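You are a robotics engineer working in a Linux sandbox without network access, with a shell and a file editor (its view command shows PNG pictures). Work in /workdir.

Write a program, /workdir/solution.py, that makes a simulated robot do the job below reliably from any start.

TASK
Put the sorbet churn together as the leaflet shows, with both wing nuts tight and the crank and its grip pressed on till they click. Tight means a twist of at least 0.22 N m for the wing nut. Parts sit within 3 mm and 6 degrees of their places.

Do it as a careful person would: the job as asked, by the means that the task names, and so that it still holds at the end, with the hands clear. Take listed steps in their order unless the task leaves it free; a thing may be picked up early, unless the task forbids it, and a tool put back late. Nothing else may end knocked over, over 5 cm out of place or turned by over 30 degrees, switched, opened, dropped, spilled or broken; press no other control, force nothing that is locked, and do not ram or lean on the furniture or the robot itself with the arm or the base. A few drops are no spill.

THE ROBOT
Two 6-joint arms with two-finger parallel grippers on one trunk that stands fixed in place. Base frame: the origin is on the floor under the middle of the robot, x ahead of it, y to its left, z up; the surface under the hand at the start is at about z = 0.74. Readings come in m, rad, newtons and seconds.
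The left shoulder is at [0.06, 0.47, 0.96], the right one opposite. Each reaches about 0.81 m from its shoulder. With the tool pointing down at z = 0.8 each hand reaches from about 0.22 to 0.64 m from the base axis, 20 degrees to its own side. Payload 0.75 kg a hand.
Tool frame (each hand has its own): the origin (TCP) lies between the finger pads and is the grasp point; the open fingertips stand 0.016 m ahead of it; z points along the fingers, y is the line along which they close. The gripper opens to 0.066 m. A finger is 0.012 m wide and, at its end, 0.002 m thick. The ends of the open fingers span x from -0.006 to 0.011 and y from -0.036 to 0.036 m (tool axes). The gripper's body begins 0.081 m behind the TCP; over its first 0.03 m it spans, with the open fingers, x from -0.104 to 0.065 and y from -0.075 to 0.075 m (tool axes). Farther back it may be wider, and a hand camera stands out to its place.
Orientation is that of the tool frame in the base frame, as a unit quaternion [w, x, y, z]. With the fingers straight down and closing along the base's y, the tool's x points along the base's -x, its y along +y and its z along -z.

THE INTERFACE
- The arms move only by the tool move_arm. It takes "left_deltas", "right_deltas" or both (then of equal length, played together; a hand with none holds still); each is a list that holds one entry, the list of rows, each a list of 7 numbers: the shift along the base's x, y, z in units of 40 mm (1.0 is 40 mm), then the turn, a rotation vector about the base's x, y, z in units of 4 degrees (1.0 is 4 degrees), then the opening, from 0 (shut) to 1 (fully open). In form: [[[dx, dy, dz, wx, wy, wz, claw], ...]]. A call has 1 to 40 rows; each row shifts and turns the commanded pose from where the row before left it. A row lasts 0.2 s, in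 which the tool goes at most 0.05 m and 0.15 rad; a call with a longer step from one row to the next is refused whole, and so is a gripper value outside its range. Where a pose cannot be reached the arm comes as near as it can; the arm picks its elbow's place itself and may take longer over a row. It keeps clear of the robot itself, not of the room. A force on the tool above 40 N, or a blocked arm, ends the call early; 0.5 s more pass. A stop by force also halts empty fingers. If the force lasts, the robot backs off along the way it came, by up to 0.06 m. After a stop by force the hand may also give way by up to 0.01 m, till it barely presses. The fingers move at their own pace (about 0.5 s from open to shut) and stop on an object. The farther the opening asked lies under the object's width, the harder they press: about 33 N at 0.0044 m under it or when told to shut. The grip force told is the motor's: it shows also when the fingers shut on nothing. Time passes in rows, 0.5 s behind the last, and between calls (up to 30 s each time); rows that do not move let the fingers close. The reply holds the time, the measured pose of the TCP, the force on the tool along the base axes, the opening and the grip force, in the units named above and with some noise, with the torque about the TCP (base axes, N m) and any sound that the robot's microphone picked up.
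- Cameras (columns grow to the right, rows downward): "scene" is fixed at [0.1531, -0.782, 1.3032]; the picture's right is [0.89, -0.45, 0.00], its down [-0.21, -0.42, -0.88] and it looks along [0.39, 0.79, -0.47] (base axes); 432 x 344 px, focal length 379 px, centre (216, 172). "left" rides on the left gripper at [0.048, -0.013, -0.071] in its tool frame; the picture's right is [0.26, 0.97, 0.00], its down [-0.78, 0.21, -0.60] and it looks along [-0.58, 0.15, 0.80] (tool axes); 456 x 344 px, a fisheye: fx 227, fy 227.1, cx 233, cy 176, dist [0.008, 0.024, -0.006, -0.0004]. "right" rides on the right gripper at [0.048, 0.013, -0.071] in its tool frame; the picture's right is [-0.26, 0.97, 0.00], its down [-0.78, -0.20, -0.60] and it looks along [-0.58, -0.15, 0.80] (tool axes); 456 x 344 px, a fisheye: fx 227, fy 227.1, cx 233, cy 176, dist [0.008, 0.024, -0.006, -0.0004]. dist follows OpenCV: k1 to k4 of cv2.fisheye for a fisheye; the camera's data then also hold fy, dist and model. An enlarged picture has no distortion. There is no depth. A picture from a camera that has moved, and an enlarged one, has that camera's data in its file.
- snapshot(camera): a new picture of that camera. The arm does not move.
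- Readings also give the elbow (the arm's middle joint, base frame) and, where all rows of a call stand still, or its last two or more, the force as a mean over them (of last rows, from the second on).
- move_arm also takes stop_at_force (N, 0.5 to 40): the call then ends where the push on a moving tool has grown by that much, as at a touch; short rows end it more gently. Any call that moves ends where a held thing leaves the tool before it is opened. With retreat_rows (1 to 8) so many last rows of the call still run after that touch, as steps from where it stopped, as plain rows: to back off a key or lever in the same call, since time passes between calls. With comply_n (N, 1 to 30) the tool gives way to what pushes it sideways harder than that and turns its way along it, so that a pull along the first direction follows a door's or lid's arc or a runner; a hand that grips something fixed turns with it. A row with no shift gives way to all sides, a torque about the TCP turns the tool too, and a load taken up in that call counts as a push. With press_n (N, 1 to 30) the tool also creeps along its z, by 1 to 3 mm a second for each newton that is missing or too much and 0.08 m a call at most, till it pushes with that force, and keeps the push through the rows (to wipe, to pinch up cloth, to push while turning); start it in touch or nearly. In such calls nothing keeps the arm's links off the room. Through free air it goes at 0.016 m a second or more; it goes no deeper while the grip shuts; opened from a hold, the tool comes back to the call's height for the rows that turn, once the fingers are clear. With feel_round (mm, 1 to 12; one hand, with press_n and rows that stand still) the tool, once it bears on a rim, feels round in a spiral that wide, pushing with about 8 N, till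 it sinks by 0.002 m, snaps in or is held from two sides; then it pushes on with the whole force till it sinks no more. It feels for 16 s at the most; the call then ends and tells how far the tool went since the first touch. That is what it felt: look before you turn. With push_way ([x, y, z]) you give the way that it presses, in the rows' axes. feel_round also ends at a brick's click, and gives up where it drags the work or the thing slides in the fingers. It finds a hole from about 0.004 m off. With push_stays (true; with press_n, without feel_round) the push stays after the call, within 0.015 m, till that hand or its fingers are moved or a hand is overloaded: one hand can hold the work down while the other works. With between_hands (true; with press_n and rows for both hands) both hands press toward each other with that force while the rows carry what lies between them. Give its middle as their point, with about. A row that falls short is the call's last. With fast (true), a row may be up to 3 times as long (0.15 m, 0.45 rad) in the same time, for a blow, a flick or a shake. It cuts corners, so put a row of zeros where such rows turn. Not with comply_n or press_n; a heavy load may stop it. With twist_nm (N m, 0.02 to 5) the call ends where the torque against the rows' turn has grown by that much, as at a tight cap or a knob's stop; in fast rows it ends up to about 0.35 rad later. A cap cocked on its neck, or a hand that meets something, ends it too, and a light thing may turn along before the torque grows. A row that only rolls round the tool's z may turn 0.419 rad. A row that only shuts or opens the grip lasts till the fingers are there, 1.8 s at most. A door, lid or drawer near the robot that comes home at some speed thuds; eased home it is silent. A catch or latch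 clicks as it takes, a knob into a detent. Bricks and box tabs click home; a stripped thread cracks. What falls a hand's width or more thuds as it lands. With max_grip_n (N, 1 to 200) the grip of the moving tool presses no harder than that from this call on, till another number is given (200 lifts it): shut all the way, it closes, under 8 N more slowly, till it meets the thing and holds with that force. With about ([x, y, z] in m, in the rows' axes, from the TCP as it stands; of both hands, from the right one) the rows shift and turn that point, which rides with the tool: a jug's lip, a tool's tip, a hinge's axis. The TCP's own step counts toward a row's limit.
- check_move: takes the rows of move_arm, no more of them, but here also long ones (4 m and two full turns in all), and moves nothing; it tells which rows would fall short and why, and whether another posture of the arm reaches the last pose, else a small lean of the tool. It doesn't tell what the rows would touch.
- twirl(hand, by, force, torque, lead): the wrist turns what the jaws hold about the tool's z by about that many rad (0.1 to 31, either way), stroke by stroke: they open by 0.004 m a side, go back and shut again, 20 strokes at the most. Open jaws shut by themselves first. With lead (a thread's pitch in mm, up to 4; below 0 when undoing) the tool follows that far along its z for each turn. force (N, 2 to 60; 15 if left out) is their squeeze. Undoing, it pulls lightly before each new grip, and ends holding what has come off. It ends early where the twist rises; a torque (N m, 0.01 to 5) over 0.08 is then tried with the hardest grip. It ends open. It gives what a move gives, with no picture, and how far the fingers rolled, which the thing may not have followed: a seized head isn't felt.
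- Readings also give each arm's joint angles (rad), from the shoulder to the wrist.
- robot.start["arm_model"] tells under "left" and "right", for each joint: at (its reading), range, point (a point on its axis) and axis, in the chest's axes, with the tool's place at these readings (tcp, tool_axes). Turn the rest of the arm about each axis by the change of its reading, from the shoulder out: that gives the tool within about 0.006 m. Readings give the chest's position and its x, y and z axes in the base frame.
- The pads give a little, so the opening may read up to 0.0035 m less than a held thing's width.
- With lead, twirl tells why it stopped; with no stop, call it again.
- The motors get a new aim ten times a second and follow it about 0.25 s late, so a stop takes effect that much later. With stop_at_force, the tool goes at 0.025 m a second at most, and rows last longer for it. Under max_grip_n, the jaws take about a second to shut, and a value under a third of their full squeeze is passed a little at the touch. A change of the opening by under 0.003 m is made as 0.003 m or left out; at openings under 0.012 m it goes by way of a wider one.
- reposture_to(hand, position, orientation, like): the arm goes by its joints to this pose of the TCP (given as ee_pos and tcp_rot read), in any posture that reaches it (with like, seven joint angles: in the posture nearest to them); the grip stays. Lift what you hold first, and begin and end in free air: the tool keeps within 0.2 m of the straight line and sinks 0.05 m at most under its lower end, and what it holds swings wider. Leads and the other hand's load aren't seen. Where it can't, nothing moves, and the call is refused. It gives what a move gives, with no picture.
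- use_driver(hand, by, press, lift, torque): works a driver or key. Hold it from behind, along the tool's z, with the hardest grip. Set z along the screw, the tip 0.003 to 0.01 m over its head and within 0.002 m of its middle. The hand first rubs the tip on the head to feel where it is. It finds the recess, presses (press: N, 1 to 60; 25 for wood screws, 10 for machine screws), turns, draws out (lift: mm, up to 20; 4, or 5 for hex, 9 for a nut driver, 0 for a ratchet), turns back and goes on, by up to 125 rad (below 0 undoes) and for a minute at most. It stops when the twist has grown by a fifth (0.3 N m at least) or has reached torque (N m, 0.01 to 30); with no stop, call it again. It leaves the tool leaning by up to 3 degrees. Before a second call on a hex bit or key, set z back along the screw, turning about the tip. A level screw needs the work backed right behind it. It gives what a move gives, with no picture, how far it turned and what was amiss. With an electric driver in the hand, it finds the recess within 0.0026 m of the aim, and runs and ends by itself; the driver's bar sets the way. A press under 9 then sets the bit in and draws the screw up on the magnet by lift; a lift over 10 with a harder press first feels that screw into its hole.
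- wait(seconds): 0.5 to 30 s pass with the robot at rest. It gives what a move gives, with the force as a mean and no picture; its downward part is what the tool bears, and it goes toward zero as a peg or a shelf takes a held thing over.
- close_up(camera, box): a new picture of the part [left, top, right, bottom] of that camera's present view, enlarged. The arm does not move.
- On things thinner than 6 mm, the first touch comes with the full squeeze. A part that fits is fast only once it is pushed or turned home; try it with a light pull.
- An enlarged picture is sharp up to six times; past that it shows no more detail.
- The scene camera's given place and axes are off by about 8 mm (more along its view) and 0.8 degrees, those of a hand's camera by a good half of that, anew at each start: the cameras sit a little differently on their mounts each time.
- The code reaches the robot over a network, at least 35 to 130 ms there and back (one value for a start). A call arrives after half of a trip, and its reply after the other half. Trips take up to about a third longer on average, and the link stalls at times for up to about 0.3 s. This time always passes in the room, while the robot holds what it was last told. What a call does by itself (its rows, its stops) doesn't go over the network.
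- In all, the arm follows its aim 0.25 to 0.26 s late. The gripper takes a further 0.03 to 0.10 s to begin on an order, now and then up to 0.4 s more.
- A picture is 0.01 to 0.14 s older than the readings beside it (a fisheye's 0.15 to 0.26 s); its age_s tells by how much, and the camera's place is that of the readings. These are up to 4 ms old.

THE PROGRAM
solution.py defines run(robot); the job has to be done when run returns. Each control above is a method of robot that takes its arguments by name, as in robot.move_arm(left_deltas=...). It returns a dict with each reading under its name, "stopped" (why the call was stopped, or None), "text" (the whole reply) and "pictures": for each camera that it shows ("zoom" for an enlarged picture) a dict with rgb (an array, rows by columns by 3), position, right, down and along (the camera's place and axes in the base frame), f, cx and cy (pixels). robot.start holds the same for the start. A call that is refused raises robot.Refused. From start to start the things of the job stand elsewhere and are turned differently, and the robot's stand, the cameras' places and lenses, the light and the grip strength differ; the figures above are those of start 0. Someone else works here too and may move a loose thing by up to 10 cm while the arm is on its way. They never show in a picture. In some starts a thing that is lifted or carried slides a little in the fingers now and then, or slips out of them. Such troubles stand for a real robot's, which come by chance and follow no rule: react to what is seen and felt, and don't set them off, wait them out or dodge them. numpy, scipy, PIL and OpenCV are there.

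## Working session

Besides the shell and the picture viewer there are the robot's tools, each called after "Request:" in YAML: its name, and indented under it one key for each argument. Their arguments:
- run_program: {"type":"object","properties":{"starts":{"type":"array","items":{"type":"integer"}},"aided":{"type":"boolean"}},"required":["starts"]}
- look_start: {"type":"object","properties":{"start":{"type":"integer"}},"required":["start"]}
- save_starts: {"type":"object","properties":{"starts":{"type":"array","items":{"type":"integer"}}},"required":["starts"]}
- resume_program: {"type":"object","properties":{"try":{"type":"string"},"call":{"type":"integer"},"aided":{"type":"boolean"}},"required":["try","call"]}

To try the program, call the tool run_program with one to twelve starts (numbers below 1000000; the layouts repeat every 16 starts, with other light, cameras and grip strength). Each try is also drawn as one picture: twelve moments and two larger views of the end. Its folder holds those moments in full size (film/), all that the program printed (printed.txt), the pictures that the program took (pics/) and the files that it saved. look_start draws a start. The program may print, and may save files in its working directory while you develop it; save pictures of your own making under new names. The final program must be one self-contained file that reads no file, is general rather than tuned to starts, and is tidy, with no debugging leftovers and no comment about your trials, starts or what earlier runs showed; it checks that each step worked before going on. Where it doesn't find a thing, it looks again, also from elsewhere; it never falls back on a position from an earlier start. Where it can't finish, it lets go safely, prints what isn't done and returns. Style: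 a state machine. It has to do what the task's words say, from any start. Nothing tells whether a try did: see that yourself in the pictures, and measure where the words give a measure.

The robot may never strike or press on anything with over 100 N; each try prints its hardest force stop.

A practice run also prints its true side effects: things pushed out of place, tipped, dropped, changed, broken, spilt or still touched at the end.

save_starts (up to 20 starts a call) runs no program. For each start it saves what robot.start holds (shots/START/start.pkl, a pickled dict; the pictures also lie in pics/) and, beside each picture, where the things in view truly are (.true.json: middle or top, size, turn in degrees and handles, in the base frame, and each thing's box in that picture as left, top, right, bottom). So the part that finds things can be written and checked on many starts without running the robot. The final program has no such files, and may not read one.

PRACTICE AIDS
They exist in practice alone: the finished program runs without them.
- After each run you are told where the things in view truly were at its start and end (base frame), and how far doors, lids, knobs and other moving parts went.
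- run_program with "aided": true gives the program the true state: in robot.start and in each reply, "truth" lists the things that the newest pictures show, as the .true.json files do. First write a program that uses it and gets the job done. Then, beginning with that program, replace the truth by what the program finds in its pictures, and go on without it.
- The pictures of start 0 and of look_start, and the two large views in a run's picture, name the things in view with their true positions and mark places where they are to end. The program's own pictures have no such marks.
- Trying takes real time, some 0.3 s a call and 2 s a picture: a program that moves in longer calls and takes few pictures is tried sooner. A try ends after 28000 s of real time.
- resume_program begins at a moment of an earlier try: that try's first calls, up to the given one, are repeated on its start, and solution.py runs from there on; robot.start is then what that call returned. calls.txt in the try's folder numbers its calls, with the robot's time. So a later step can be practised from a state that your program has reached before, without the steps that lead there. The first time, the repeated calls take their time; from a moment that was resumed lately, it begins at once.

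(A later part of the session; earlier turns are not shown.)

View /workdir/v/a.png

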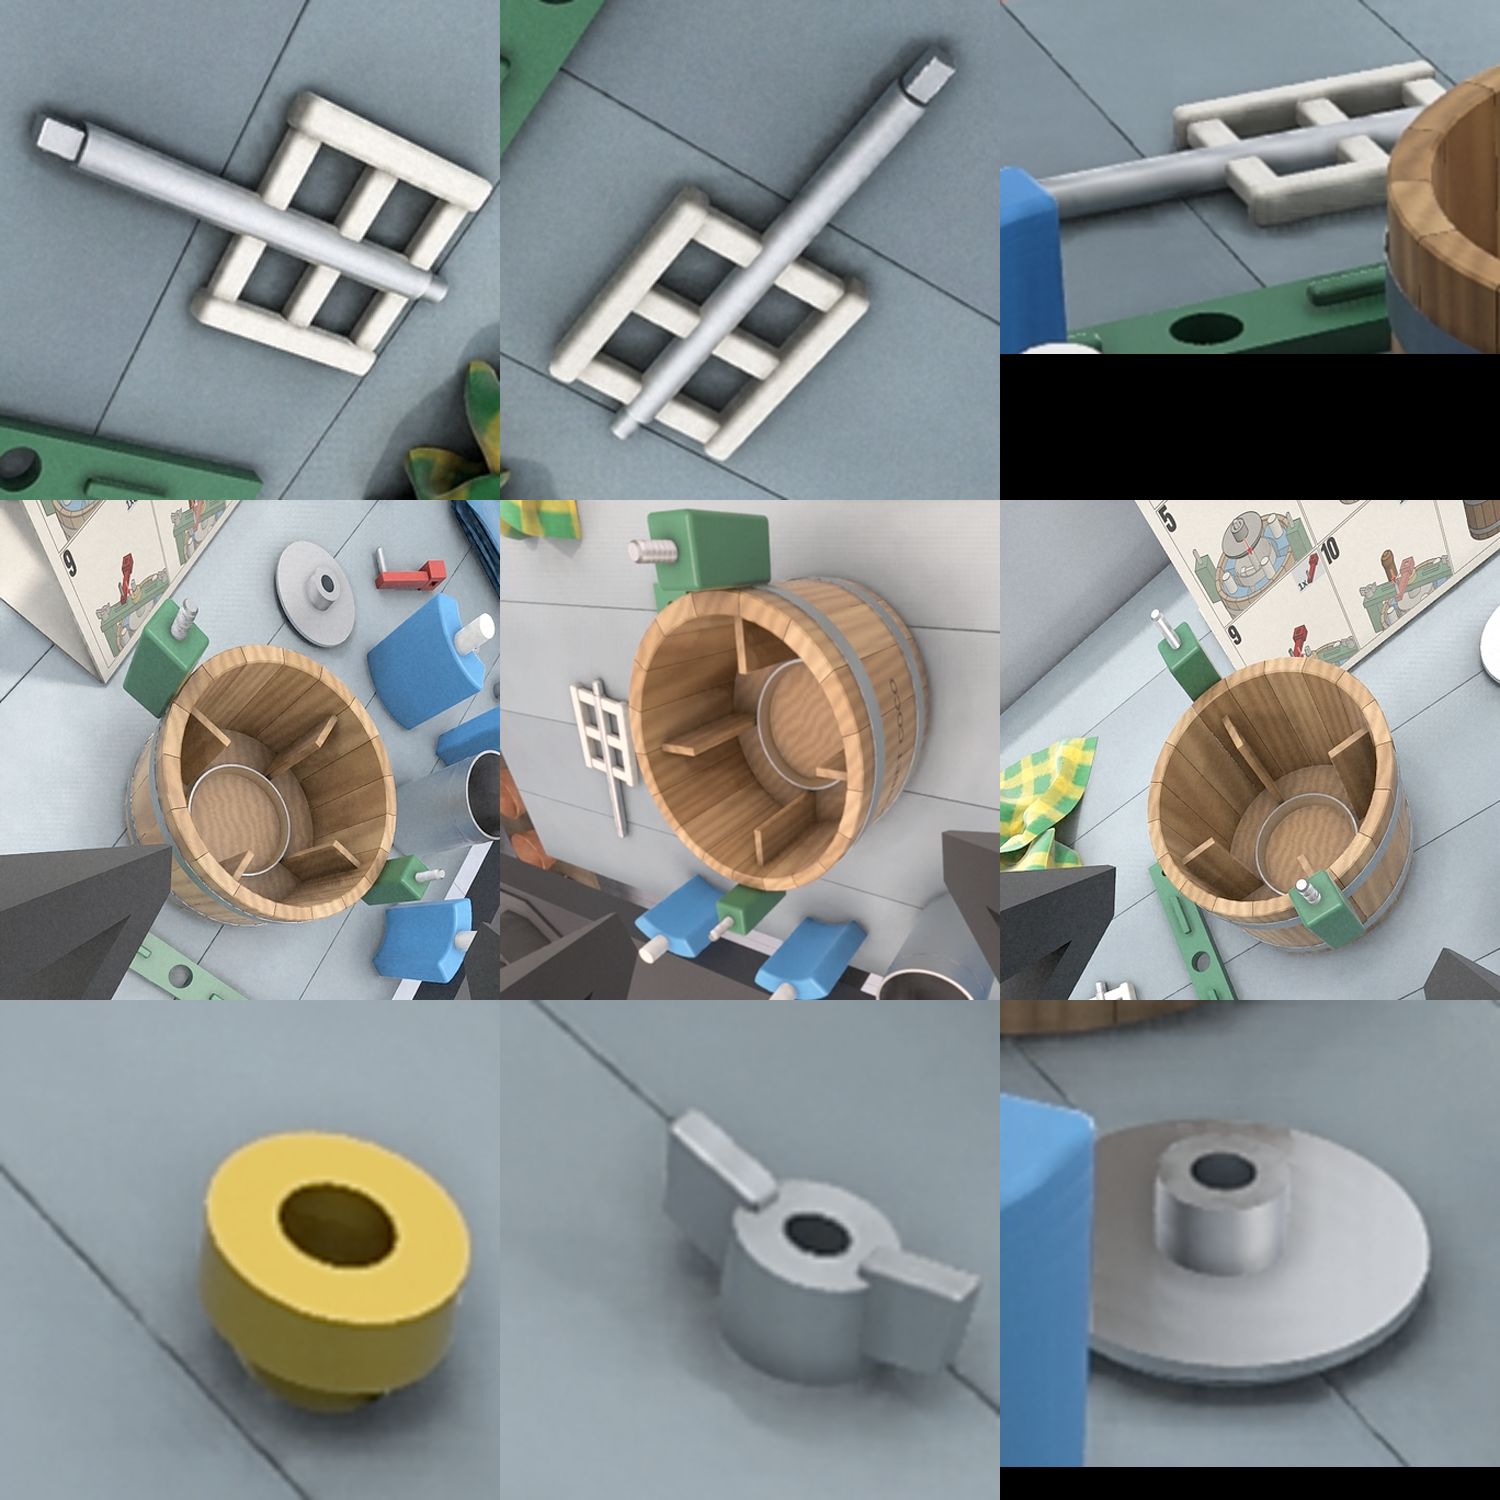

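```bash
cd /workdir; ls; ls dev; wc -l dev/*.py; cat dev/kin.py
```

```text
dev
mont.py
pics
runs
shots
solution.py
start0
v
__pycache__
ba.py
ba0.pkl
ba1.pkl
exp.py
kin.py
lay.py
models.py
show.py
t1.py
t2.py
t3.py
vis.py
   79 dev/ba.py
   54 dev/exp.py
   44 dev/kin.py
   26 dev/lay.py
   45 dev/models.py
   13 dev/show.py
   37 dev/t1.py
   14 dev/t2.py
   30 dev/t3.py
  241 dev/vis.py
  583 total
import numpy as np
from scipy.spatial.transform import Rotation as Ro
def rv(v): return Ro.from_rotvec(v).as_matrix()
def lg(R): return Ro.from_matrix(R).as_rotvec()
def Rz(a): c,s=np.cos(a),np.sin(a); return np.array([[c,-s,0],[s,c,0],[0,0,1.]])
def Ry(a): c,s=np.cos(a),np.sin(a); return np.array([[c,0,s],[0,1.,0],[-s,0,c]])
def Rx(a): c,s=np.cos(a),np.sin(a); return np.array([[1.,0,0],[0,c,-s],[0,s,c]])
def T(R=None,p=(0,0,0)):
    M=np.eye(4); M[:3,3]=p
    if R is not None: M[:3,:3]=R
    return M
def inv(M): return T(M[:3,:3].T,-M[:3,:3].T@M[:3,3])
SH={'left':np.array([.06,.47,.96]),'right':np.array([.06,-.47,.96])}
SG={'left':-1,'right':1}
LO=np.array([-3.054,-1.815,.035,-3.054,-1.8326,-3.054]);HI=np.array([3.054,1.2217,3.1067,3.054,2.199,3.054])
def chain(h,q):
    s=SG[h];out=[]
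    M=T(Rz(s*q[0]),SH[h]);out.append(M)
    M=M@T(Ry(q[1]));out.append(M)
    M=M@T(Ry(q[2]),(.05955,0,.3));out.append(M)
    M=M@T(Rz(s*q[3]),(0,0,.2));out.append(M)
    M=M@T(Ry(q[4]),(0,0,.1));out.append(M)
    M=M@T(Rz(s*q[5]),(0,0,.1048));out.append(M)
    out.append(M@T(None,(0,0,.095)))
    return out
def fk(h,q): return chain(h,q)[-1]
def ik(h,M,flip=False):
    s=SG[h];w=M[:3,3]-.1998*M[:3,2]-SH[h]
    a=np.arctan2(w[1],w[0]);r=np.hypot(w[0],w[1]);d=np.hypot(r,w[2])
    L=np.hypot(.05955,.3);o=np.arctan2(.05955,.3)
    c=(d*d-L*L-.09)/(2*L*.3)
    if abs(c)>1: return None
    e=np.arccos(c);q2=np.arctan2(r,w[2])-np.arctan2(.3*np.sin(e),L+.3*np.cos(e))-o;q3=e+o
    W=(Rz(a)@Ry(q2+q3)).T@M[:3,:3]
    q5=np.arccos(np.clip(W[2,2],-1,1));q4=np.arctan2(W[1,2],W[0,2]);q6=np.arctan2(W[2,1],-W[2,0])
    if flip: q5=-q5;q4=(q4+2*np.pi)%(2*np.pi)-np.pi;q6=(q6+2*np.pi)%(2*np.pi)-np.pi
    return np.array([s*a,q2,q3,s*q4,q5,s*q6])
def pose(r,h): return T(Ro.from_quat(r[h+'_tcp_rot'],scalar_first=True).as_matrix(),r[h+'_ee_pos'])
def joints(r,h): return np.delete(np.array(r[h+'_joint angles']),2)
DOWN=np.diag([-1.,1,-1])
def tool(h,p,tilt=0,roll=0,az=None):
    "tool leaning outward by tilt (deg) along azimuth az (default: away from shoulder), rolled about own z"
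    if az is None: az=np.degrees(np.arctan2(p[1]-SH[h][1],p[0]-SH[h][0]))
    return T(Rz(np.radians(az))@Ry(-np.radians(tilt))@DOWN@Rz(np.radians(roll)),p)
```

```bash
cd /workdir; cat dev/vis.py; cat dev/models.py
```

```text
import cv2
from scipy.spatial import ConvexHull
from kin import *

class Convex:
    """A convex piece: half-spaces, cut by a round wall about the z of its frame if it has a radius."""
    def __init__(self, planes, radius=None, frame=None):
        self.planes, self.radius = np.array(planes, float), radius
        self.frame = np.eye(4) if frame is None else frame
        self.lines, self.arcs, self.wall = [], [], None

    def span(self, eye, pts, grow):
        """Where the rays from eye to pts enter and leave the piece, as fractions of their length."""
        R, p = self.frame[:3, :3], self.frame[:3, 3]
        o, d = (eye - p) @ R, (pts - eye) @ R
        rate = d @ self.planes[:, :3].T
        rate[rate == 0] = 1e-12
        t = (grow - self.planes[:, 3] - self.planes[:, :3] @ o) / rate
        a, b = np.where(rate < 0, t, -9.).max(1), np.where(rate > 0, t, 9.).min(1)
        if self.radius:
            A = d[:, 0] ** 2 + d[:, 1] ** 2 + 1e-18
            B = d[:, :2] @ o[:2]
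            disc = B * B - A * (o[:2] @ o[:2] - (self.radius + grow) ** 2)
            root = np.sqrt(np.maximum(disc, 0))
            a, b = np.maximum(a, (-B - root) / A), np.where(disc > 0, np.minimum(b, (root - B) / A), -9.)
        return a, b

def hull(verts, frame=None):
    verts = np.array(verts, float)
    h = ConvexHull(verts)
    c = Convex(np.unique(h.equations.round(7), axis=0), None, frame)
    pairs = set()
    for i, (tri, around) in enumerate(zip(h.simplices, h.neighbors)):
        for k, j in enumerate(around):
            if h.equations[i, :3] @ h.equations[j, :3] < .995:
                pairs.add(tuple(sorted(np.delete(tri, k))))
    c.lines = [(verts[i], verts[j]) for i, j in sorted(pairs)]
    return c

def box(xs, ys, zs, frame=None):
    return hull([(x, y, z) for x in xs for y in ys for z in zs], frame)

def cyl(r, z0, z1, x=0., y=0., frame=None):
    c = Convex([(0, 0, -1, z0), (0, 0, 1, -z1)], r, T(None, (x, y, 0)) if frame is None else frame)
    c.arcs, c.wall = [(r, z, -np.pi, np.pi) for z in (z0, z1)], (z0, z1, np.pi)
    return c

def sector(ri, ro, z0, z1, half):
    """A piece of a ring round +x; its bore is cut by the caller."""
    s, co = np.sin(half), np.cos(half)
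    c = Convex([(0, 0, -1, z0), (0, 0, 1, -z1), (-s, co, 0, 0), (-s, -co, 0, 0)], ro)
    c.arcs, c.wall = [(r, z, -half, half) for r in (ri, ro) for z in (z0, z1)], (z0, z1, half)
    for k in (-1, 1):
        ring = [np.array([r * co, k * r * s, z]) for r, z in ((ri, z0), (ro, z0), (ro, z1), (ri, z1))]
        c.lines += [(ring[i], ring[i - 1]) for i in range(4)]
    return c

def plain(c):
    """The same piece with no edges to look for."""
    c.lines, c.arcs, c.wall = [], [], None
    return c

def pm(a):
    return (-a, a)

class Shape:
    """Solids (colour, piece, holes...) with points along their edges."""
    def __init__(self, solids, step=.001, counts=None):
        self.solids, self.counts = solids, []
        P, D, C, E, self.walls = [], [], [], [], []
        def spread(length):
            n = counts[len(self.counts)] if counts else max(2, int(length / step))
            self.counts.append(n)
            return (np.arange(n) + .5) / n
        for colour, *pieces in solids:
            for c in pieces:
                runs = [(a + np.outer(.04 + .92 * spread(np.linalg.norm(b - a)), b - a), b - a) for a, b in c.lines]
                for r, z, a0, a1 in c.arcs:
                    a = a0 + (a1 - a0) * spread(r * (a1 - a0))
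                    runs.append((np.c_[r * np.cos(a), r * np.sin(a), z + 0 * a], np.c_[-np.sin(a), np.cos(a), 0 * a]))
                for p, d in runs:
                    P.append(move(c.frame, p))
                    D.append(np.broadcast_to(unit(d), p.shape) @ c.frame[:3, :3].T)
                    C.append(np.full(len(p), COLOURS.index(colour)))
                    E.append(np.full(len(p), len(E)))
                if c.wall and c is pieces[0]:
                    z0, z1, _ = c.wall
                    self.walls.append((c, z0 + (z1 - z0) * spread(z1 - z0), COLOURS.index(colour)))
        self.P, self.D, self.C, self.E = map(np.concatenate, (P, D, C, E))
        self.lo, self.hi = self.P.min(0), self.P.max(0)
        self.middle, self.reach = (self.lo + self.hi) / 2, np.linalg.norm(self.hi - self.lo) / 2 + .002

    def edges(self, eye):
        """Edge points, directions, colours and edge numbers as seen from eye, with the outlines of round walls."""
        P, D, C, E = [self.P], [self.D], [self.C], [self.E]
        for c, z, colour in self.walls:
            o = (eye - c.frame[:3, 3]) @ c.frame[:3, :3]
            half = np.arccos(min(1., c.radius / (np.hypot(o[0], o[1]) + 1e-9)))
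            for a in np.arctan2(o[1], o[0]) + np.array(pm(half)):
                there = half > .2 and abs(wrap(a)) <= c.wall[2]
                P.append(move(c.frame, np.c_[c.radius * np.cos(a) + 0 * z, c.radius * np.sin(a) + 0 * z, z]))
                D.append(np.tile(c.frame[:3, 2], (len(z), 1)))
                C.append(np.full(len(z), colour if there else -1))
                E.append(np.full(len(z), self.E[-1] + len(E)))
        return [np.concatenate(a) for a in (P, D, C, E)]

    def hides(self, eye, pts, grow=-.00015):
        out = np.zeros(len(pts), bool)
        d = pts - eye
        t = np.clip(d @ (self.middle - eye) / (d * d).sum(1), 0, 1)
        near = np.flatnonzero(np.linalg.norm(eye + t[:, None] * d - self.middle, axis=1) < self.reach + max(grow, 0))
        for _, body, *holes in self.solids:
            if not len(near):
                break
            a, b = body.span(eye, pts[near], grow)
            a, b = np.maximum(a, 0), np.minimum(b, 1)
            hit = a < b
            for hole in holes if hit.any() else ():
                ha, hb = hole.span(eye, pts[near], max(-grow, 0))
                hit &= ~((ha <= a) & (hb >= b))
            out[near[hit]] = True
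            near = near[~hit]
        return out

def move(M, p): return p @ M[:3, :3].T + M[:3, 3]
def unit(v): return v / (np.linalg.norm(v, axis=-1, keepdims=True) + 1e-12)
def wrap(a, period=2 * np.pi): return (a + period / 2) % period - period / 2

COLOURS = ['blue', 'green', 'red', 'yellow', 'wood', 'pale', 'metal', 'dark']

class Picture:
    def __init__(self, data):
        self.rgb, self.f, self.c = data['rgb'], data['f'], np.array([data['cx'], data['cy']]) - PIXEL_SHIFT
        self.fy, self.dist = data.get('fy', data['f']), data.get('dist')
        axes = np.array([data['right'], data['down'], data['along']], float).T
        self.told = T(Ro.from_matrix(axes).as_matrix(), data['position'])
        self.pose = self.told.copy()
        self.size = np.array(self.rgb.shape[1::-1])
        self.smooth = cv2.GaussianBlur(np.sqrt(self.rgb.astype(np.float32) * 255 + 400), (0, 0), .8)
        self.masks = colour_masks(self.rgb)
        self.near = np.array([cv2.dilate(m.astype(np.uint8), np.ones((7, 7), np.uint8)) for m in self.masks])

    def pixel(self, C):
        """Pixels of points given in the camera's frame."""
        if self.dist is None:
            return self.c + self.f * C[:, :2] / np.maximum(C[:, 2:], 1e-4)
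        r = np.hypot(C[:, 0], C[:, 1]) + 1e-12
        t = np.arctan2(r, C[:, 2])
        t = t * np.polyval(np.r_[self.dist[::-1], 1], np.minimum(t * t, 3))
        return self.c + C[:, :2] * (t / r)[:, None] * (self.f, self.fy)

    def project(self, P):
        return self.pixel((np.atleast_2d(P) - self.pose[:3, 3]) @ self.pose[:3, :3])

    def rays(self, uv):
        d = (np.atleast_2d(uv) - self.c) / (self.f, self.fy)
        if self.dist is None:
            return unit(np.c_[d, np.ones(len(d))]) @ self.pose[:3, :3].T
        r = np.linalg.norm(d, axis=1) + 1e-12
        t = r.copy()
        for _ in range(8):
            t = r / np.polyval(np.r_[self.dist[::-1], 1], t * t)
        return np.c_[d * (np.sin(t) / r)[:, None], np.cos(t)] @ self.pose[:3, :3].T

    def on_level(self, uv, z):
        d, eye = self.rays(uv), self.pose[:3, 3]
        return eye + d * ((z - eye[2]) / np.minimum(d[:, 2], -1e-3))[:, None]

    def inside(self, uv, margin=3):
        ok = np.all((uv > margin) & (uv < self.size - 1 - margin), axis=1)
        return ok if self.dist is None else ok & (np.linalg.norm(uv - self.c, axis=1) < 235)

PIXEL_SHIFT = .5

def colour_masks(rgb):
    h, s, v = np.moveaxis(cv2.cvtColor(cv2.GaussianBlur(rgb, (0, 0), .7), cv2.COLOR_RGB2HSV).astype(int), 2, 0)
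    return np.array([(h > 96) & (h < 116) & (s > 110) & (v > 40),
                     (h > 50) & (h < 88) & (s > 70) & (v > 20),
                     ((h < 6) | (h > 170)) & (s > 110) & (v > 40),
                     (h > 19) & (h < 32) & (s > 140) & (v > 50),
                     (h > 6) & (h < 21) & (s > 70) & (v > 25),
                     (s < 60) & (v > 110),
                     (s < 90) & (v > 45),
                     (v < 85) & (s < 110)])

def outline(pic, shape, pose, others=(), gap=4., most=400):
    """The visible edge points of a shape: their numbers, places, pixels, normals in the picture and colours."""
    eye = pic.pose[:3, 3]
    own = move(inv(pose), eye)
    P, D, C, E = shape.edges(own)
    W = move(pose, P)
    uv = pic.project(W)
    along = (pic.project(W + 1e-4 * D @ pose[:3, :3].T) - uv) * 1e4
    scale = np.linalg.norm(along, axis=1)
    k = np.flatnonzero((C >= 0) & pic.inside(uv) & (scale * np.linalg.norm(W - eye, axis=1) > .15 * pic.f))
    cell = np.floor(uv[k] / gap).astype(np.int64)
    k = k[np.unique((E[k] * 1000 + cell[:, 0]) * 1000 + cell[:, 1], return_index=True)[1]]
    k = k[~shape.hides(own, P[k])]
    for other, where, grow in others:
        back = inv(where)
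        k = k[~other.hides(move(back, eye), move(back, W[k]), grow)]
    k = np.sort(k)
    if len(k) > most:
        k = k[np.linspace(0, len(k) - 1, most).astype(int)]
    t = unit(along[k])
    return k, W[k], uv[k], np.c_[t[:, 1], -t[:, 0]], C[k]

def edge_peaks(pic, uv, normal, colour, reach, keep=5):
    """Offsets and strengths of the picture's edges along each normal."""
    s = np.arange(-reach - 2, reach + 3, dtype=np.float32)
    tangent = np.c_[-normal[:, 1], normal[:, 0]]
    line = uv[:, None] + s[None, :, None] * normal[:, None]
    side = [cv2.remap(pic.smooth, (line + k * tangent[:, None]).astype(np.float32), None, cv2.INTER_LINEAR,
                      borderMode=cv2.BORDER_REPLICATE) for k in (-1.5, 0, 1.5)]
    mean = sum(side) / 3
    g = np.linalg.norm(mean[:, 2:] - mean[:, :-2], axis=2) / 2
    cross = np.linalg.norm(side[2] - side[0], axis=2)[:, 2:-2] / 3
    a, b, c = g[:, :-2], g[:, 1:-1], g[:, 2:]
    offset = s[2:-2] + .5 * (a - c) / np.minimum(a - 2 * b + c, -1e-6)
    clean = np.maximum(b - 1.5 * cross - .7, 0) * ((b > a) & (b >= c))
    at = np.clip(line[:, 2:-2].round().astype(int), 0, pic.size - 1)
    strength = clean / (clean + 5) * (.1 + .9 * pic.near[colour[:, None], at[..., 1], at[..., 0]])
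    best = np.argsort(-strength, axis=1)[:, :keep]
    return np.clip(np.take_along_axis(offset, best, 1), -reach - 1, reach + 1), np.take_along_axis(strength, best, 1)

def pull(offset, strength, at, sigma):
    """Where the edges near each point lie, and how far to trust that."""
    w = strength * np.exp(-.5 * ((offset - at[:, None]) / sigma) ** 2)
    total = w.sum(1)
    return (w * offset).sum(1) / (total + 1e-12), total / (total + .3)

def slope(pic, W, normal):
    """How far each pixel moves along its normal for a shift of its point, in pixels a metre."""
    uv = pic.project(W)
    return np.array([((pic.project(W + e) - uv) * normal).sum(1) for e in 1e-5 * np.eye(3)]).T * 1e5

def nudged(M, step, about=None):
    """M shifted by step[:3] and turned by step[3:] about a point, both in the outer frame's axes."""
    about = M[:3, 3] if about is None else about
    R = rv(step[3:])
    return T(R, about - R @ about + step[:3]) @ M
from vis import *
PAR=dict(can_r=45,can_ri=42,can_h=128,can_floor=4,sock_r=8,sock_ri=4.5,sock_h=10,
 lid_r=47,lid_z0=6,lid_z1=10,lid_kr=13,lid_h=30,lid_hole=7,lid_pr=41,
 bush_r=15,bush_z=10,bush_h=22,bush_r0=11,bush_hole=6.5,
 pack_ri=51,pack_ro=77,pack_h=120,pack_half=39.5,cap_r=11,cap_x=64,cap_h=148,
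 br_l=128,br_w=18,br_t=12,br_hole=11,br_sh=5,br_sx=111,rib_x0=30,rib_x1=70,rib_w=4,rib_h=18,
 tub_r=97,tub_ri=84,tub_h=140,post_x0=97,post_x1=126,post_w=15,post_z0=90,post_z1=170,stud_x=111,stud_r=4,stud_h=198,
 div_r=52,div_w=2,div_h=120,tub_floor=12,seat_r=49,seat_ri=46,seat_h=20,hoop_r=97.7,hoop0=18,hoop1=34,hoop2=104,hoop3=120,
 nut_r=10,nut_h=14,nut_hole=4,wing_x0=7,wing_x1=21,wing_w=2.5,wing_z0=4,wing_z1=10,wing_z2=16,wing_z3=22,
 hub_w=13,hub_h=20,hub_sq=4.8,arm_x1=82,arm_w=10,arm_z0=0,arm_z1=10,pin_x=70,pin_r=4,pin_h=36,
 grip_r0=11,grip_z1=30,grip_r2=14,grip_z2=40,grip_r3=14,grip_z3=48,grip_r4=9,grip_h=55,grip_hole=4.2,
 da_pr=4,da_pz=8,da_r=6,da_sz=182,da_sq=4.5,da_h=198,da_x0=31,da_x1=39.5,da_w=5,da_z0=12,da_z1=100,da_b0=18,da_b1=56,da_b2=94,da_bh=4,da_bw=3)
def build(name,par,counts=None):
    class p: pass
    for k,v in par.items(): setattr(p,k,v/1e3)
    if name=='can': S=[('metal',cyl(p.can_r,0,p.can_h),cyl(p.can_ri,p.can_floor,p.can_h)),('metal',cyl(p.sock_r,p.can_floor,p.sock_h),cyl(p.sock_ri,p.can_floor,p.sock_h))]
    if name=='lid': S=[('metal',cyl(p.lid_r,p.lid_z0,p.lid_z1),plain(cyl(p.lid_hole,0,p.lid_h))),('metal',cyl(p.lid_kr,p.lid_z1,p.lid_h),cyl(p.lid_hole,0,p.lid_h)),('metal',cyl(p.lid_pr,0,p.lid_z0),plain(cyl(p.lid_hole,0,p.lid_h)))]
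    if name=='bush': S=[('yellow',cyl(p.bush_r,p.bush_z,p.bush_h),cyl(p.bush_hole,0,p.bush_h)),('yellow',cyl(p.bush_r0,0,p.bush_z),plain(cyl(p.bush_hole,0,p.bush_h)))]
    if name=='pack': S=[('blue',sector(p.pack_ri,p.pack_ro,0,p.pack_h,np.radians(p.pack_half*1e3)),plain(cyl(p.pack_ri,0,p.pack_h))),('pale',cyl(p.cap_r,p.pack_h,p.cap_h,p.cap_x))]
    if name=='bridge': S=[('green',box(pm(p.br_l),pm(p.br_w),(0,p.br_t)),cyl(p.br_hole,0,p.br_t),*[cyl(p.br_sh,0,p.br_t,k*p.br_sx) for k in pm(1)])]+[('green',box((k*p.rib_x0,k*p.rib_x1),pm(p.rib_w),(p.br_t,p.rib_h))) for k in pm(1)]
    if name=='tub':
        bore=lambda:plain(cyl(p.tub_ri,p.tub_floor,p.tub_h))
        S=[('wood',cyl(p.tub_r,0,p.tub_h),cyl(p.tub_ri,p.tub_floor,p.tub_h)),('wood',cyl(p.hoop_r,p.hoop0,p.hoop1),bore()),('wood',cyl(p.hoop_r,p.hoop2,p.hoop3),bore()),
           ('metal',cyl(p.seat_r,p.tub_floor,p.seat_h),cyl(p.seat_ri,p.tub_floor,p.seat_h))]
        S+=[('green',box((k*p.post_x0,k*p.post_x1),pm(p.post_w),(p.post_z0,p.post_z1))) for k in pm(1)]
        S+=[('metal',cyl(p.stud_r,p.post_z1,p.stud_h,k*p.stud_x)) for k in pm(1)]
        S+=[('wood',box((p.div_r,p.tub_ri),pm(p.div_w),(p.tub_floor,p.div_h),T(Rz(k*np.pi/2)))) for k in range(4)]
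    if name=='nut': S=[('metal',cyl(p.nut_r,0,p.nut_h),cyl(p.nut_hole,0,p.nut_h))]+[('metal',hull([(k*x,y,z) for y in pm(p.wing_w) for x,z in((p.wing_x0,p.wing_z0),(p.wing_x1,p.wing_z1),(p.wing_x1,p.wing_z3),(p.wing_x0,p.wing_z2))])) for k in pm(1)]
    if name=='crank': S=[('red',box(pm(p.hub_w),pm(p.hub_w),(0,p.hub_h)),box(pm(p.hub_sq),pm(p.hub_sq),(0,p.hub_h))),('red',box((p.hub_w,p.arm_x1),pm(p.arm_w),(p.arm_z0,p.arm_z1))),('metal',cyl(p.pin_r,p.arm_z1,p.pin_h,p.pin_x))]
    if name=='grip':
        a=np.arange(8)*np.pi/4+np.pi/8;ring=lambda r,z:[(r*np.cos(b),r*np.sin(b),z) for b in a]
        L=[(p.grip_r0,0),(p.grip_r0,p.grip_z1),(p.grip_r2,p.grip_z2),(p.grip_r3,p.grip_z3),(p.grip_r4,p.grip_h)]
        S=[('wood',hull(ring(*L[i])+ring(*L[i+1])))+((cyl(p.grip_hole,0,.028),) if i==0 else ()) for i in range(4)]
    if name=='dasher':
        S=[('metal',cyl(p.da_pr,0,p.da_pz)),('metal',cyl(p.da_r,p.da_pz,p.da_sz)),('metal',box(pm(p.da_sq),pm(p.da_sq),(p.da_sz,p.da_h)))]
        S+=[('pale',box((k*p.da_x0,k*p.da_x1),pm(p.da_w),(p.da_z0,p.da_z1))) for k in pm(1)]
        S+=[('pale',box(pm(p.da_x0),pm(p.da_bw),(z-p.da_bh,z+p.da_bh))) for z in(p.da_b0,p.da_b1,p.da_b2)]
    return Shape(S,.002 if name=='tub' else .001,counts)
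NAMES={'churn tub':'tub','churn can':'can','cold pack':'pack','dasher':'dasher','can lid':'lid','churn bridge':'bridge','brass bush':'bush','wing nut':'nut','crank':'crank','crank grip':'grip'}
def draw(pic,items,scale=1,fingers=()):
    im=cv2.resize(pic.rgb,None,fx=scale,fy=scale,interpolation=cv2.INTER_CUBIC)
    for i,(s,M) in enumerate(items):
        k,W,uv,n,c=outline(pic,s,M,[(a,b,-.00015) for j,(a,b) in enumerate(items) if j!=i]+list(fingers),gap=4/scale,most=3000)
        for u in (uv+.5)*scale-.5: cv2.circle(im,(int(u[0]*16),int(u[1]*16)),10,(255,0,255),-1,cv2.LINE_AA,4)
    return im
```

```bash
cd /workdir; cat dev/exp.py; cat dev/ba.py; cat dev/show.py; cat solution.py
```

```text
import pickle,time
from kin import *
class X:
    def __init__(s,robot):
        s.rb=robot;s.r=robot.start;s.log=[];s.cmd={h:pose(s.r,h) for h in SH};s.grip={h:1. for h in SH};s.pics=[]
    def rec(s,name,kw,r):
        if 'left_ee_pos' in r: s.r=r
        s.log.append((name,kw,{k:v for k,v in r.items() if k!='pictures'},{h:s.cmd[h].copy() for h in SH}))
        return r
    def call(s,name,**kw):
        t=time.time();r=getattr(s.rb,name)(**kw);r['wall']=time.time()-t
        return s.rec(name,kw,r)
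    def rows(s,A,B,g,v=.03,w=.12,hold=0,n=None):
        d=B[:3,3]-A[:3,3];r=lg(B[:3,:3]@A[:3,:3].T)
        if n is None: n=max(1,int(np.ceil(max(np.linalg.norm(d)/v,np.linalg.norm(r)/w))))
        return [list(d/n/.04)+list(np.degrees(r)/n/4)+[g]]*n+[[0]*6+[g]]*hold
    def go(s,h,M,g=None,v=.03,w=.12,hold=0,base=None,n=None,**kw):
        if g is not None: s.grip[h]=g
        rows=s.rows(s.cmd[h] if base is None else base,M,s.grip[h],v,w,hold,n);s.cmd[h]=M.copy()
        for i in range(0,len(rows),40): r=s.call('move_arm',**{h+'_deltas':[rows[i:i+40]]},**kw)
        return r
    def err(s,h):
        M=pose(s.r,h);C=s.cmd[h]
        return np.r_[(M[:3,3]-C[:3,3])*1e3,np.degrees(lg(M[:3,:3]@C[:3,:3].T))].round(1)
    def snap(s,h,box=None,tag=''):
        r=s.call('snapshot',camera=h) if box is None else s.call('close_up',camera=h,box=box)
        p=dict(r['pictures'][h if box is None else 'zoom']);p['cam']=h;p['tag']=tag;p['truth']=r.get('truth')
        if h!='scene': p['M']=pose(s.r,h);p['q']=joints(s.r,h);p['gap']=s.r[h+'_finger_gap']
        s.pics.append(p);return p
    def save(s): pickle.dump({'log':s.log,'pics':s.pics},open('log.pkl','wb'))
    def goq(s,h,q1,g=None,v=.045,w=.14,hold=1,**kw):
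        if g is not None: s.grip[h]=g
        q0=ik(h,s.cmd[h]);n=1
        while True:
            Ms=[s.cmd[h]]+[fk(h,q0+(q1-q0)*k/n) for k in range(1,n+1)]
            d=[(B[:3,3]-A[:3,3],lg(B[:3,:3]@A[:3,:3].T)) for A,B in zip(Ms,Ms[1:])]
            if all(np.linalg.norm(a)<v and np.linalg.norm(b)<w for a,b in d): break
            n+=1
        rows=[list(a/.04)+list(np.degrees(b)/4)+[s.grip[h]] for a,b in d]+[[0]*6+[s.grip[h]]]*hold
        s.cmd[h]=Ms[-1]
        for i in range(0,len(rows),40): r=s.call('move_arm',**{h+'_deltas':[rows[i:i+40]]},**kw)
        return r
def fish(p,P):
    C=(np.atleast_2d(P)-p['position'])@np.array([p['right'],p['down'],p['along']]).T
    r=np.hypot(C[:,0],C[:,1])+1e-12;t=np.arctan2(r,C[:,2]);k=p['dist']
    td=t*(1+k[0]*t**2+k[1]*t**4+k[2]*t**6+k[3]*t**8)
    return np.c_[p['cx']+p['f']*td*C[:,0]/r,p['cy']+p['fy']*td*C[:,1]/r]
def okq(q,m=.1): return q is not None and np.all(q>LO+m) and np.all(q<HI-m) and q[2]>.5 and q[4]>.3
DQ={'left':np.radians([-1.33,-.56,.93,3.64,-.74,-2.4]),'right':np.radians([.04,-.09,-.56,-.29,.73,4.2])}
def C(h,M): return fk(h,ik(h,M)-DQ[h])
def tru(x,h): return fk(h,joints(x.r,h)+DQ[h])
def st(x,h,tag=''):
    r=x.r;print(tag,r['clock'],r['stopped'],'p',tru(x,h)[:3,3].round(4),'e',x.err(h),'F',r[h+'_wrist_force'],'T',r[h+'_wrist_torque'],'gap',r[h+'_finger_gap'],r[h+'_gripper_force'],[l for l in r['text'].split('\n') if not l.startswith(('left_','right_','chest','clock','left joints','right joints'))])
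def th(r,name): return [(t['centre'],t['yaw'],t['tilt']) for t in r['truth'] if t['name']==name]
from exp import *
from models import *
import vis
from show import sheet
np.set_printoptions(precision=1,suppress=True,linewidth=200)
import json,os
def uses(n):
    base=build(n,PAR);out=[]
    for k in PAR:
        q=dict(PAR);q[k]+=.01
        try: s=build(n,q,base.counts)
        except Exception: continue
        e=np.array([.3,.2,.5])
        if s.P.shape!=base.P.shape or abs(s.edges(e)[0]-base.edges(e)[0]).max()>1e-9: out.append(k)
    return out
def adjust(pics,group,cams,items,par,sched,free,maskf,anchor=None,upright=True,rigid=None):
    """pics: Picture list, group: cam key per picture; cams: dict key->pose; items list [name,pose]"""
    keys=list(cams);names=sorted({n for n,M in items});U={n:[k for k in uses(n) if k in free] for n in names};pk=sorted({k for n in names for k in U[n]})
    o0=6*len(keys);p0=o0+6*len(items);N=p0+len(pk)
    for sig,reach in sched:
        S={n:build(n,par) for n in names};dS={n:{k:build(n,{**par,k:par[k]+.02},S[n].counts) for k in U[n]} for n in names}
        rows=[]
        for pic,g in zip(pics,group):
            pic.pose=cams[g];z=max(1,pic.f/227);ci=keys.index(g)*6
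            sc=1 if z==1 else (z if sig>1.2 else 1+(z-1)*max(0,sig-.7)*2)
            for j,(n,M) in enumerate(items):
                k,W,uv,nn,c=outline(pic,S[n],M,[(S[a],b,.0005) for a,b in items if b is not M],gap=4)
                ok=~maskf(pic,g,W);k,W,uv,nn,c=k[ok],W[ok],uv[ok],nn[ok],c[ok]
                if len(k)<10: continue
                off,st=edge_peaks(pic,uv,nn,c,int(reach*sc)+1)
                G=slope(pic,W,nn);eye=move(inv(M),pic.pose[:3,3]);P0=S[n].edges(eye)[0][k]
                J=[-G,-np.cross(W-pic.pose[:3,3],G),G,np.cross(W-M[:3,3],G)]
                for kk in U[n]:
                    d=dS[n][kk].edges(eye)[0]
                    d=(d[k]-P0)@M[:3,:3].T/.02 if len(d)==len(S[n].edges(eye)[0]) else 0*W
                    d[np.linalg.norm(d,axis=1)>5e-3]=0
                    J.append((d*G).sum(1)[:,None])
                ix=np.r_[ci:ci+6,o0+6*j:o0+6*j+6,[p0+pk.index(kk) for kk in U[n]]].astype(int)
                rows.append((ix,np.hstack(J),off,st,sig*sc,z,n))
        x=np.zeros(N)
        for it in range(5):
            H=np.zeros((N,N));b=np.zeros(N);res={}
            for ix,J,off,st,s,z,n in rows:
                at=J@x[ix];mu,w=pull(off,st,at,s);res.setdefault((n,z>1),[]).append(np.c_[mu-at,w]);w=w/s**2*(.3 if z==1 else 1)
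                H[np.ix_(ix,ix)]+=J.T@(J*w[:,None]);b[ix]+=J.T@(w*mu)
            d=np.r_[np.tile([1/.003**2]*3+[1/.02**2]*3,len(keys)),np.tile([1/.002**2]*3+[1/.03**2]*3,len(items)),np.full(len(pk),1/.7**2)]
            for j,(n,M) in enumerate(items):
                i=o0+6*j
                if upright and n not in('grip','crank','dasher'):
                    d[i+2:i+5]=1e13
                    if anchor is not None:
                        d[i:i+2]+=1/.00003**2;b[i:i+2]+=(anchor[j][:2]-move(M,S[n].middle)[:2])/.00003**2*1
            x=np.linalg.solve(H+np.diag(d),b)
        for i,g in enumerate(keys): cams[g]=nudged(cams[g],x[6*i:6*i+6])
        for j in range(len(items)): items[j][1]=nudged(items[j][1],x[o0+6*j:o0+6*j+6])
        for i,k in enumerate(pk): par[k]+=x[p0+i]
        print(sig,{n:'%.2f/%.2f'%(np.sqrt(np.average(np.vstack(r)[:,0]**2,weights=np.vstack(r)[:,1])),np.vstack(r)[:,1].mean()) for (n,z),r in res.items() if z},flush=True)
    sd=np.sqrt(np.diag(np.linalg.inv(H+np.diag(d))))[p0:]
    for pic,g in zip(pics,group): pic.pose=cams[g]
    return dict(zip(pk,sd))
def fingermask(P):
    F={}
    for h in SH:
        for g in(0,1):
            L=[p['rgb'] for p in P if 'dist' in p and p['cam']==h and round(p['gap']/.066)==g]
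            if not L: continue
            m=(np.percentile(np.array(L).max(3),85,axis=0)<95).astype(np.uint8)
            F[h,g]=cv2.dilate(cv2.morphologyEx(m,cv2.MORPH_OPEN,np.ones((3,3))),np.ones((5,5)))>0
    ref=Picture([p for p in P if 'dist' in p][0])
    def maskf(pic,g,W):
        if pic.key is None: return np.zeros(len(W),bool)
        ref.pose=pic.pose;u=np.clip(ref.project(W).round().astype(int),0,ref.size-1)
        return F[pic.key][u[:,1],u[:,0]]
    return maskf
def load(P):
    pics=[]
    for p in P:
        q=Picture(p);q.key=(p['cam'],round(p['gap']/.066)) if p['cam']!='scene' else None;pics.append(q)
    return pics
import sys,pickle,cv2,numpy as np
def sheet(ims,out,cols=4,size=None,labels=None):
    if size: ims=[cv2.resize(i,None,fx=size/max(i.shape[:2]),fy=size/max(i.shape[:2]),interpolation=cv2.INTER_AREA if size<max(i.shape[:2]) else cv2.INTER_CUBIC) for i in ims]
    w=max(i.shape[1] for i in ims);h=max(i.shape[0] for i in ims)
    M=np.zeros((h*((len(ims)+cols-1)//cols),w*min(cols,len(ims)),3),np.uint8)
    for k,i in enumerate(ims):
        y,x=k//cols*h,k%cols*w;M[y:y+i.shape[0],x:x+i.shape[1]]=i
        if labels: cv2.putText(M,str(labels[k]),(x+3,y+13),0,.45,(255,0,255),1,cv2.LINE_AA)
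    cv2.imwrite(out,M[...,::-1])
if __name__=='__main__':
    P=pickle.load(open(sys.argv[1],'rb'))['pics']
    ix=[int(a) for a in sys.argv[4].split(',')] if sys.argv[4][0].isdigit() else [i for i,p in enumerate(P) if any(k in p['tag'] for k in sys.argv[4].split(','))]
    sheet([P[i]['rgb'] for i in ix],'/workdir/v/a.png',int(sys.argv[2]),int(sys.argv[3]),[f"{i} {P[i]['tag'][:24]}" for i in ix])
import sys,os,json
sys.path.insert(0,'/workdir/dev')
from exp import *
np.set_printoptions(precision=4,suppress=True,linewidth=200)
def run(robot):
    print(time.time())
    x=X(robot);rng=np.random.default_rng(1)
    tub=np.array(th(robot.start,'churn tub')[0][0])+(0,0,.02)
    x.goq('left',ik('left',tool('left',(.25,.5,1.15))))
    for h in ('right','left'):
        s=SG[h];Q=[]
        while len(Q)<300:
            M=tool(h,(rng.uniform(.2,.62),-s*rng.uniform(-.08,.4),rng.uniform(1.03,1.2)),rng.uniform(-10,65),rng.uniform(-150,150),az=s*rng.uniform(-10,100))
            c=move(M,np.array([.048,.013*s,-.071]));d=tub-c
            if (M[:3,:3].T@d/np.linalg.norm(d))@np.array([-.3,-.08*s,.95])<.985 or np.linalg.norm(d)>.48: continue
            q=ik(h,M)
            if okq(q) and abs(q[3])<1.2: Q.append(q)
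        Q=np.array(Q);pick=[np.argmin(abs(Q[:,3:]).sum(1))]
        for i in range(7): pick.append(np.argmax(np.min(np.linalg.norm((Q[:,None]-Q[pick])*[1,1,1,1,1,.6],axis=2),axis=1)))
        for i,q in enumerate(sorted(Q[pick],key=lambda q:q[5])):
            x.goq(h,q,hold=2)
            pic=x.snap(h,tag=f'{h}{i}')
            uv=fish(pic,tub)[0];rad=227*.14/np.linalg.norm(tub-pic['position'])+10
            x.snap(h,[int(max(0,uv[0]-rad)),int(max(0,uv[1]-rad)),int(min(456,uv[0]+rad)),int(min(344,uv[1]+rad))],tag=f'{h}{i} tub')
        for i,y in enumerate((.2,.35,.5)):
            x.goq(h,ik(h,tool(h,(.38,-s*y,1.13),-10,0,az=s*10)),hold=2);x.snap(h,tag=f'{h}s{i}')
        for g in(1,.5,.2):
            x.go(h,x.cmd[h],g=g);x.snap(h,tag=f'{h}f{g}');x.snap(h,[130,70,336,276],tag=f'{h}f{g} fingers')
        x.goq(h,ik(h,tool(h,(.25,-s*.5,1.15))),g=1)
    x.goq('left',ik('left',tool('left',(.33,.2,1.08),45,0,az=-90)))
    for i,roll in enumerate((-120,-60,0,60,120)):
        x.goq('right',ik('right',tool('right',(.33,-.1,1.05),0,roll,az=90)),hold=2,g=[1,.3][i%2])
        p=x.snap('left',tag=f'hand{i}');p['other']=joints(x.r,'right');p['ogap']=x.r['right_finger_gap']
        p=x.snap('left',[150,120,316,300],tag=f'hand{i} z')
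    x.save();print(time.time())
def move(M, p): return p @ M[:3, :3].T + M[:3, 3]
```

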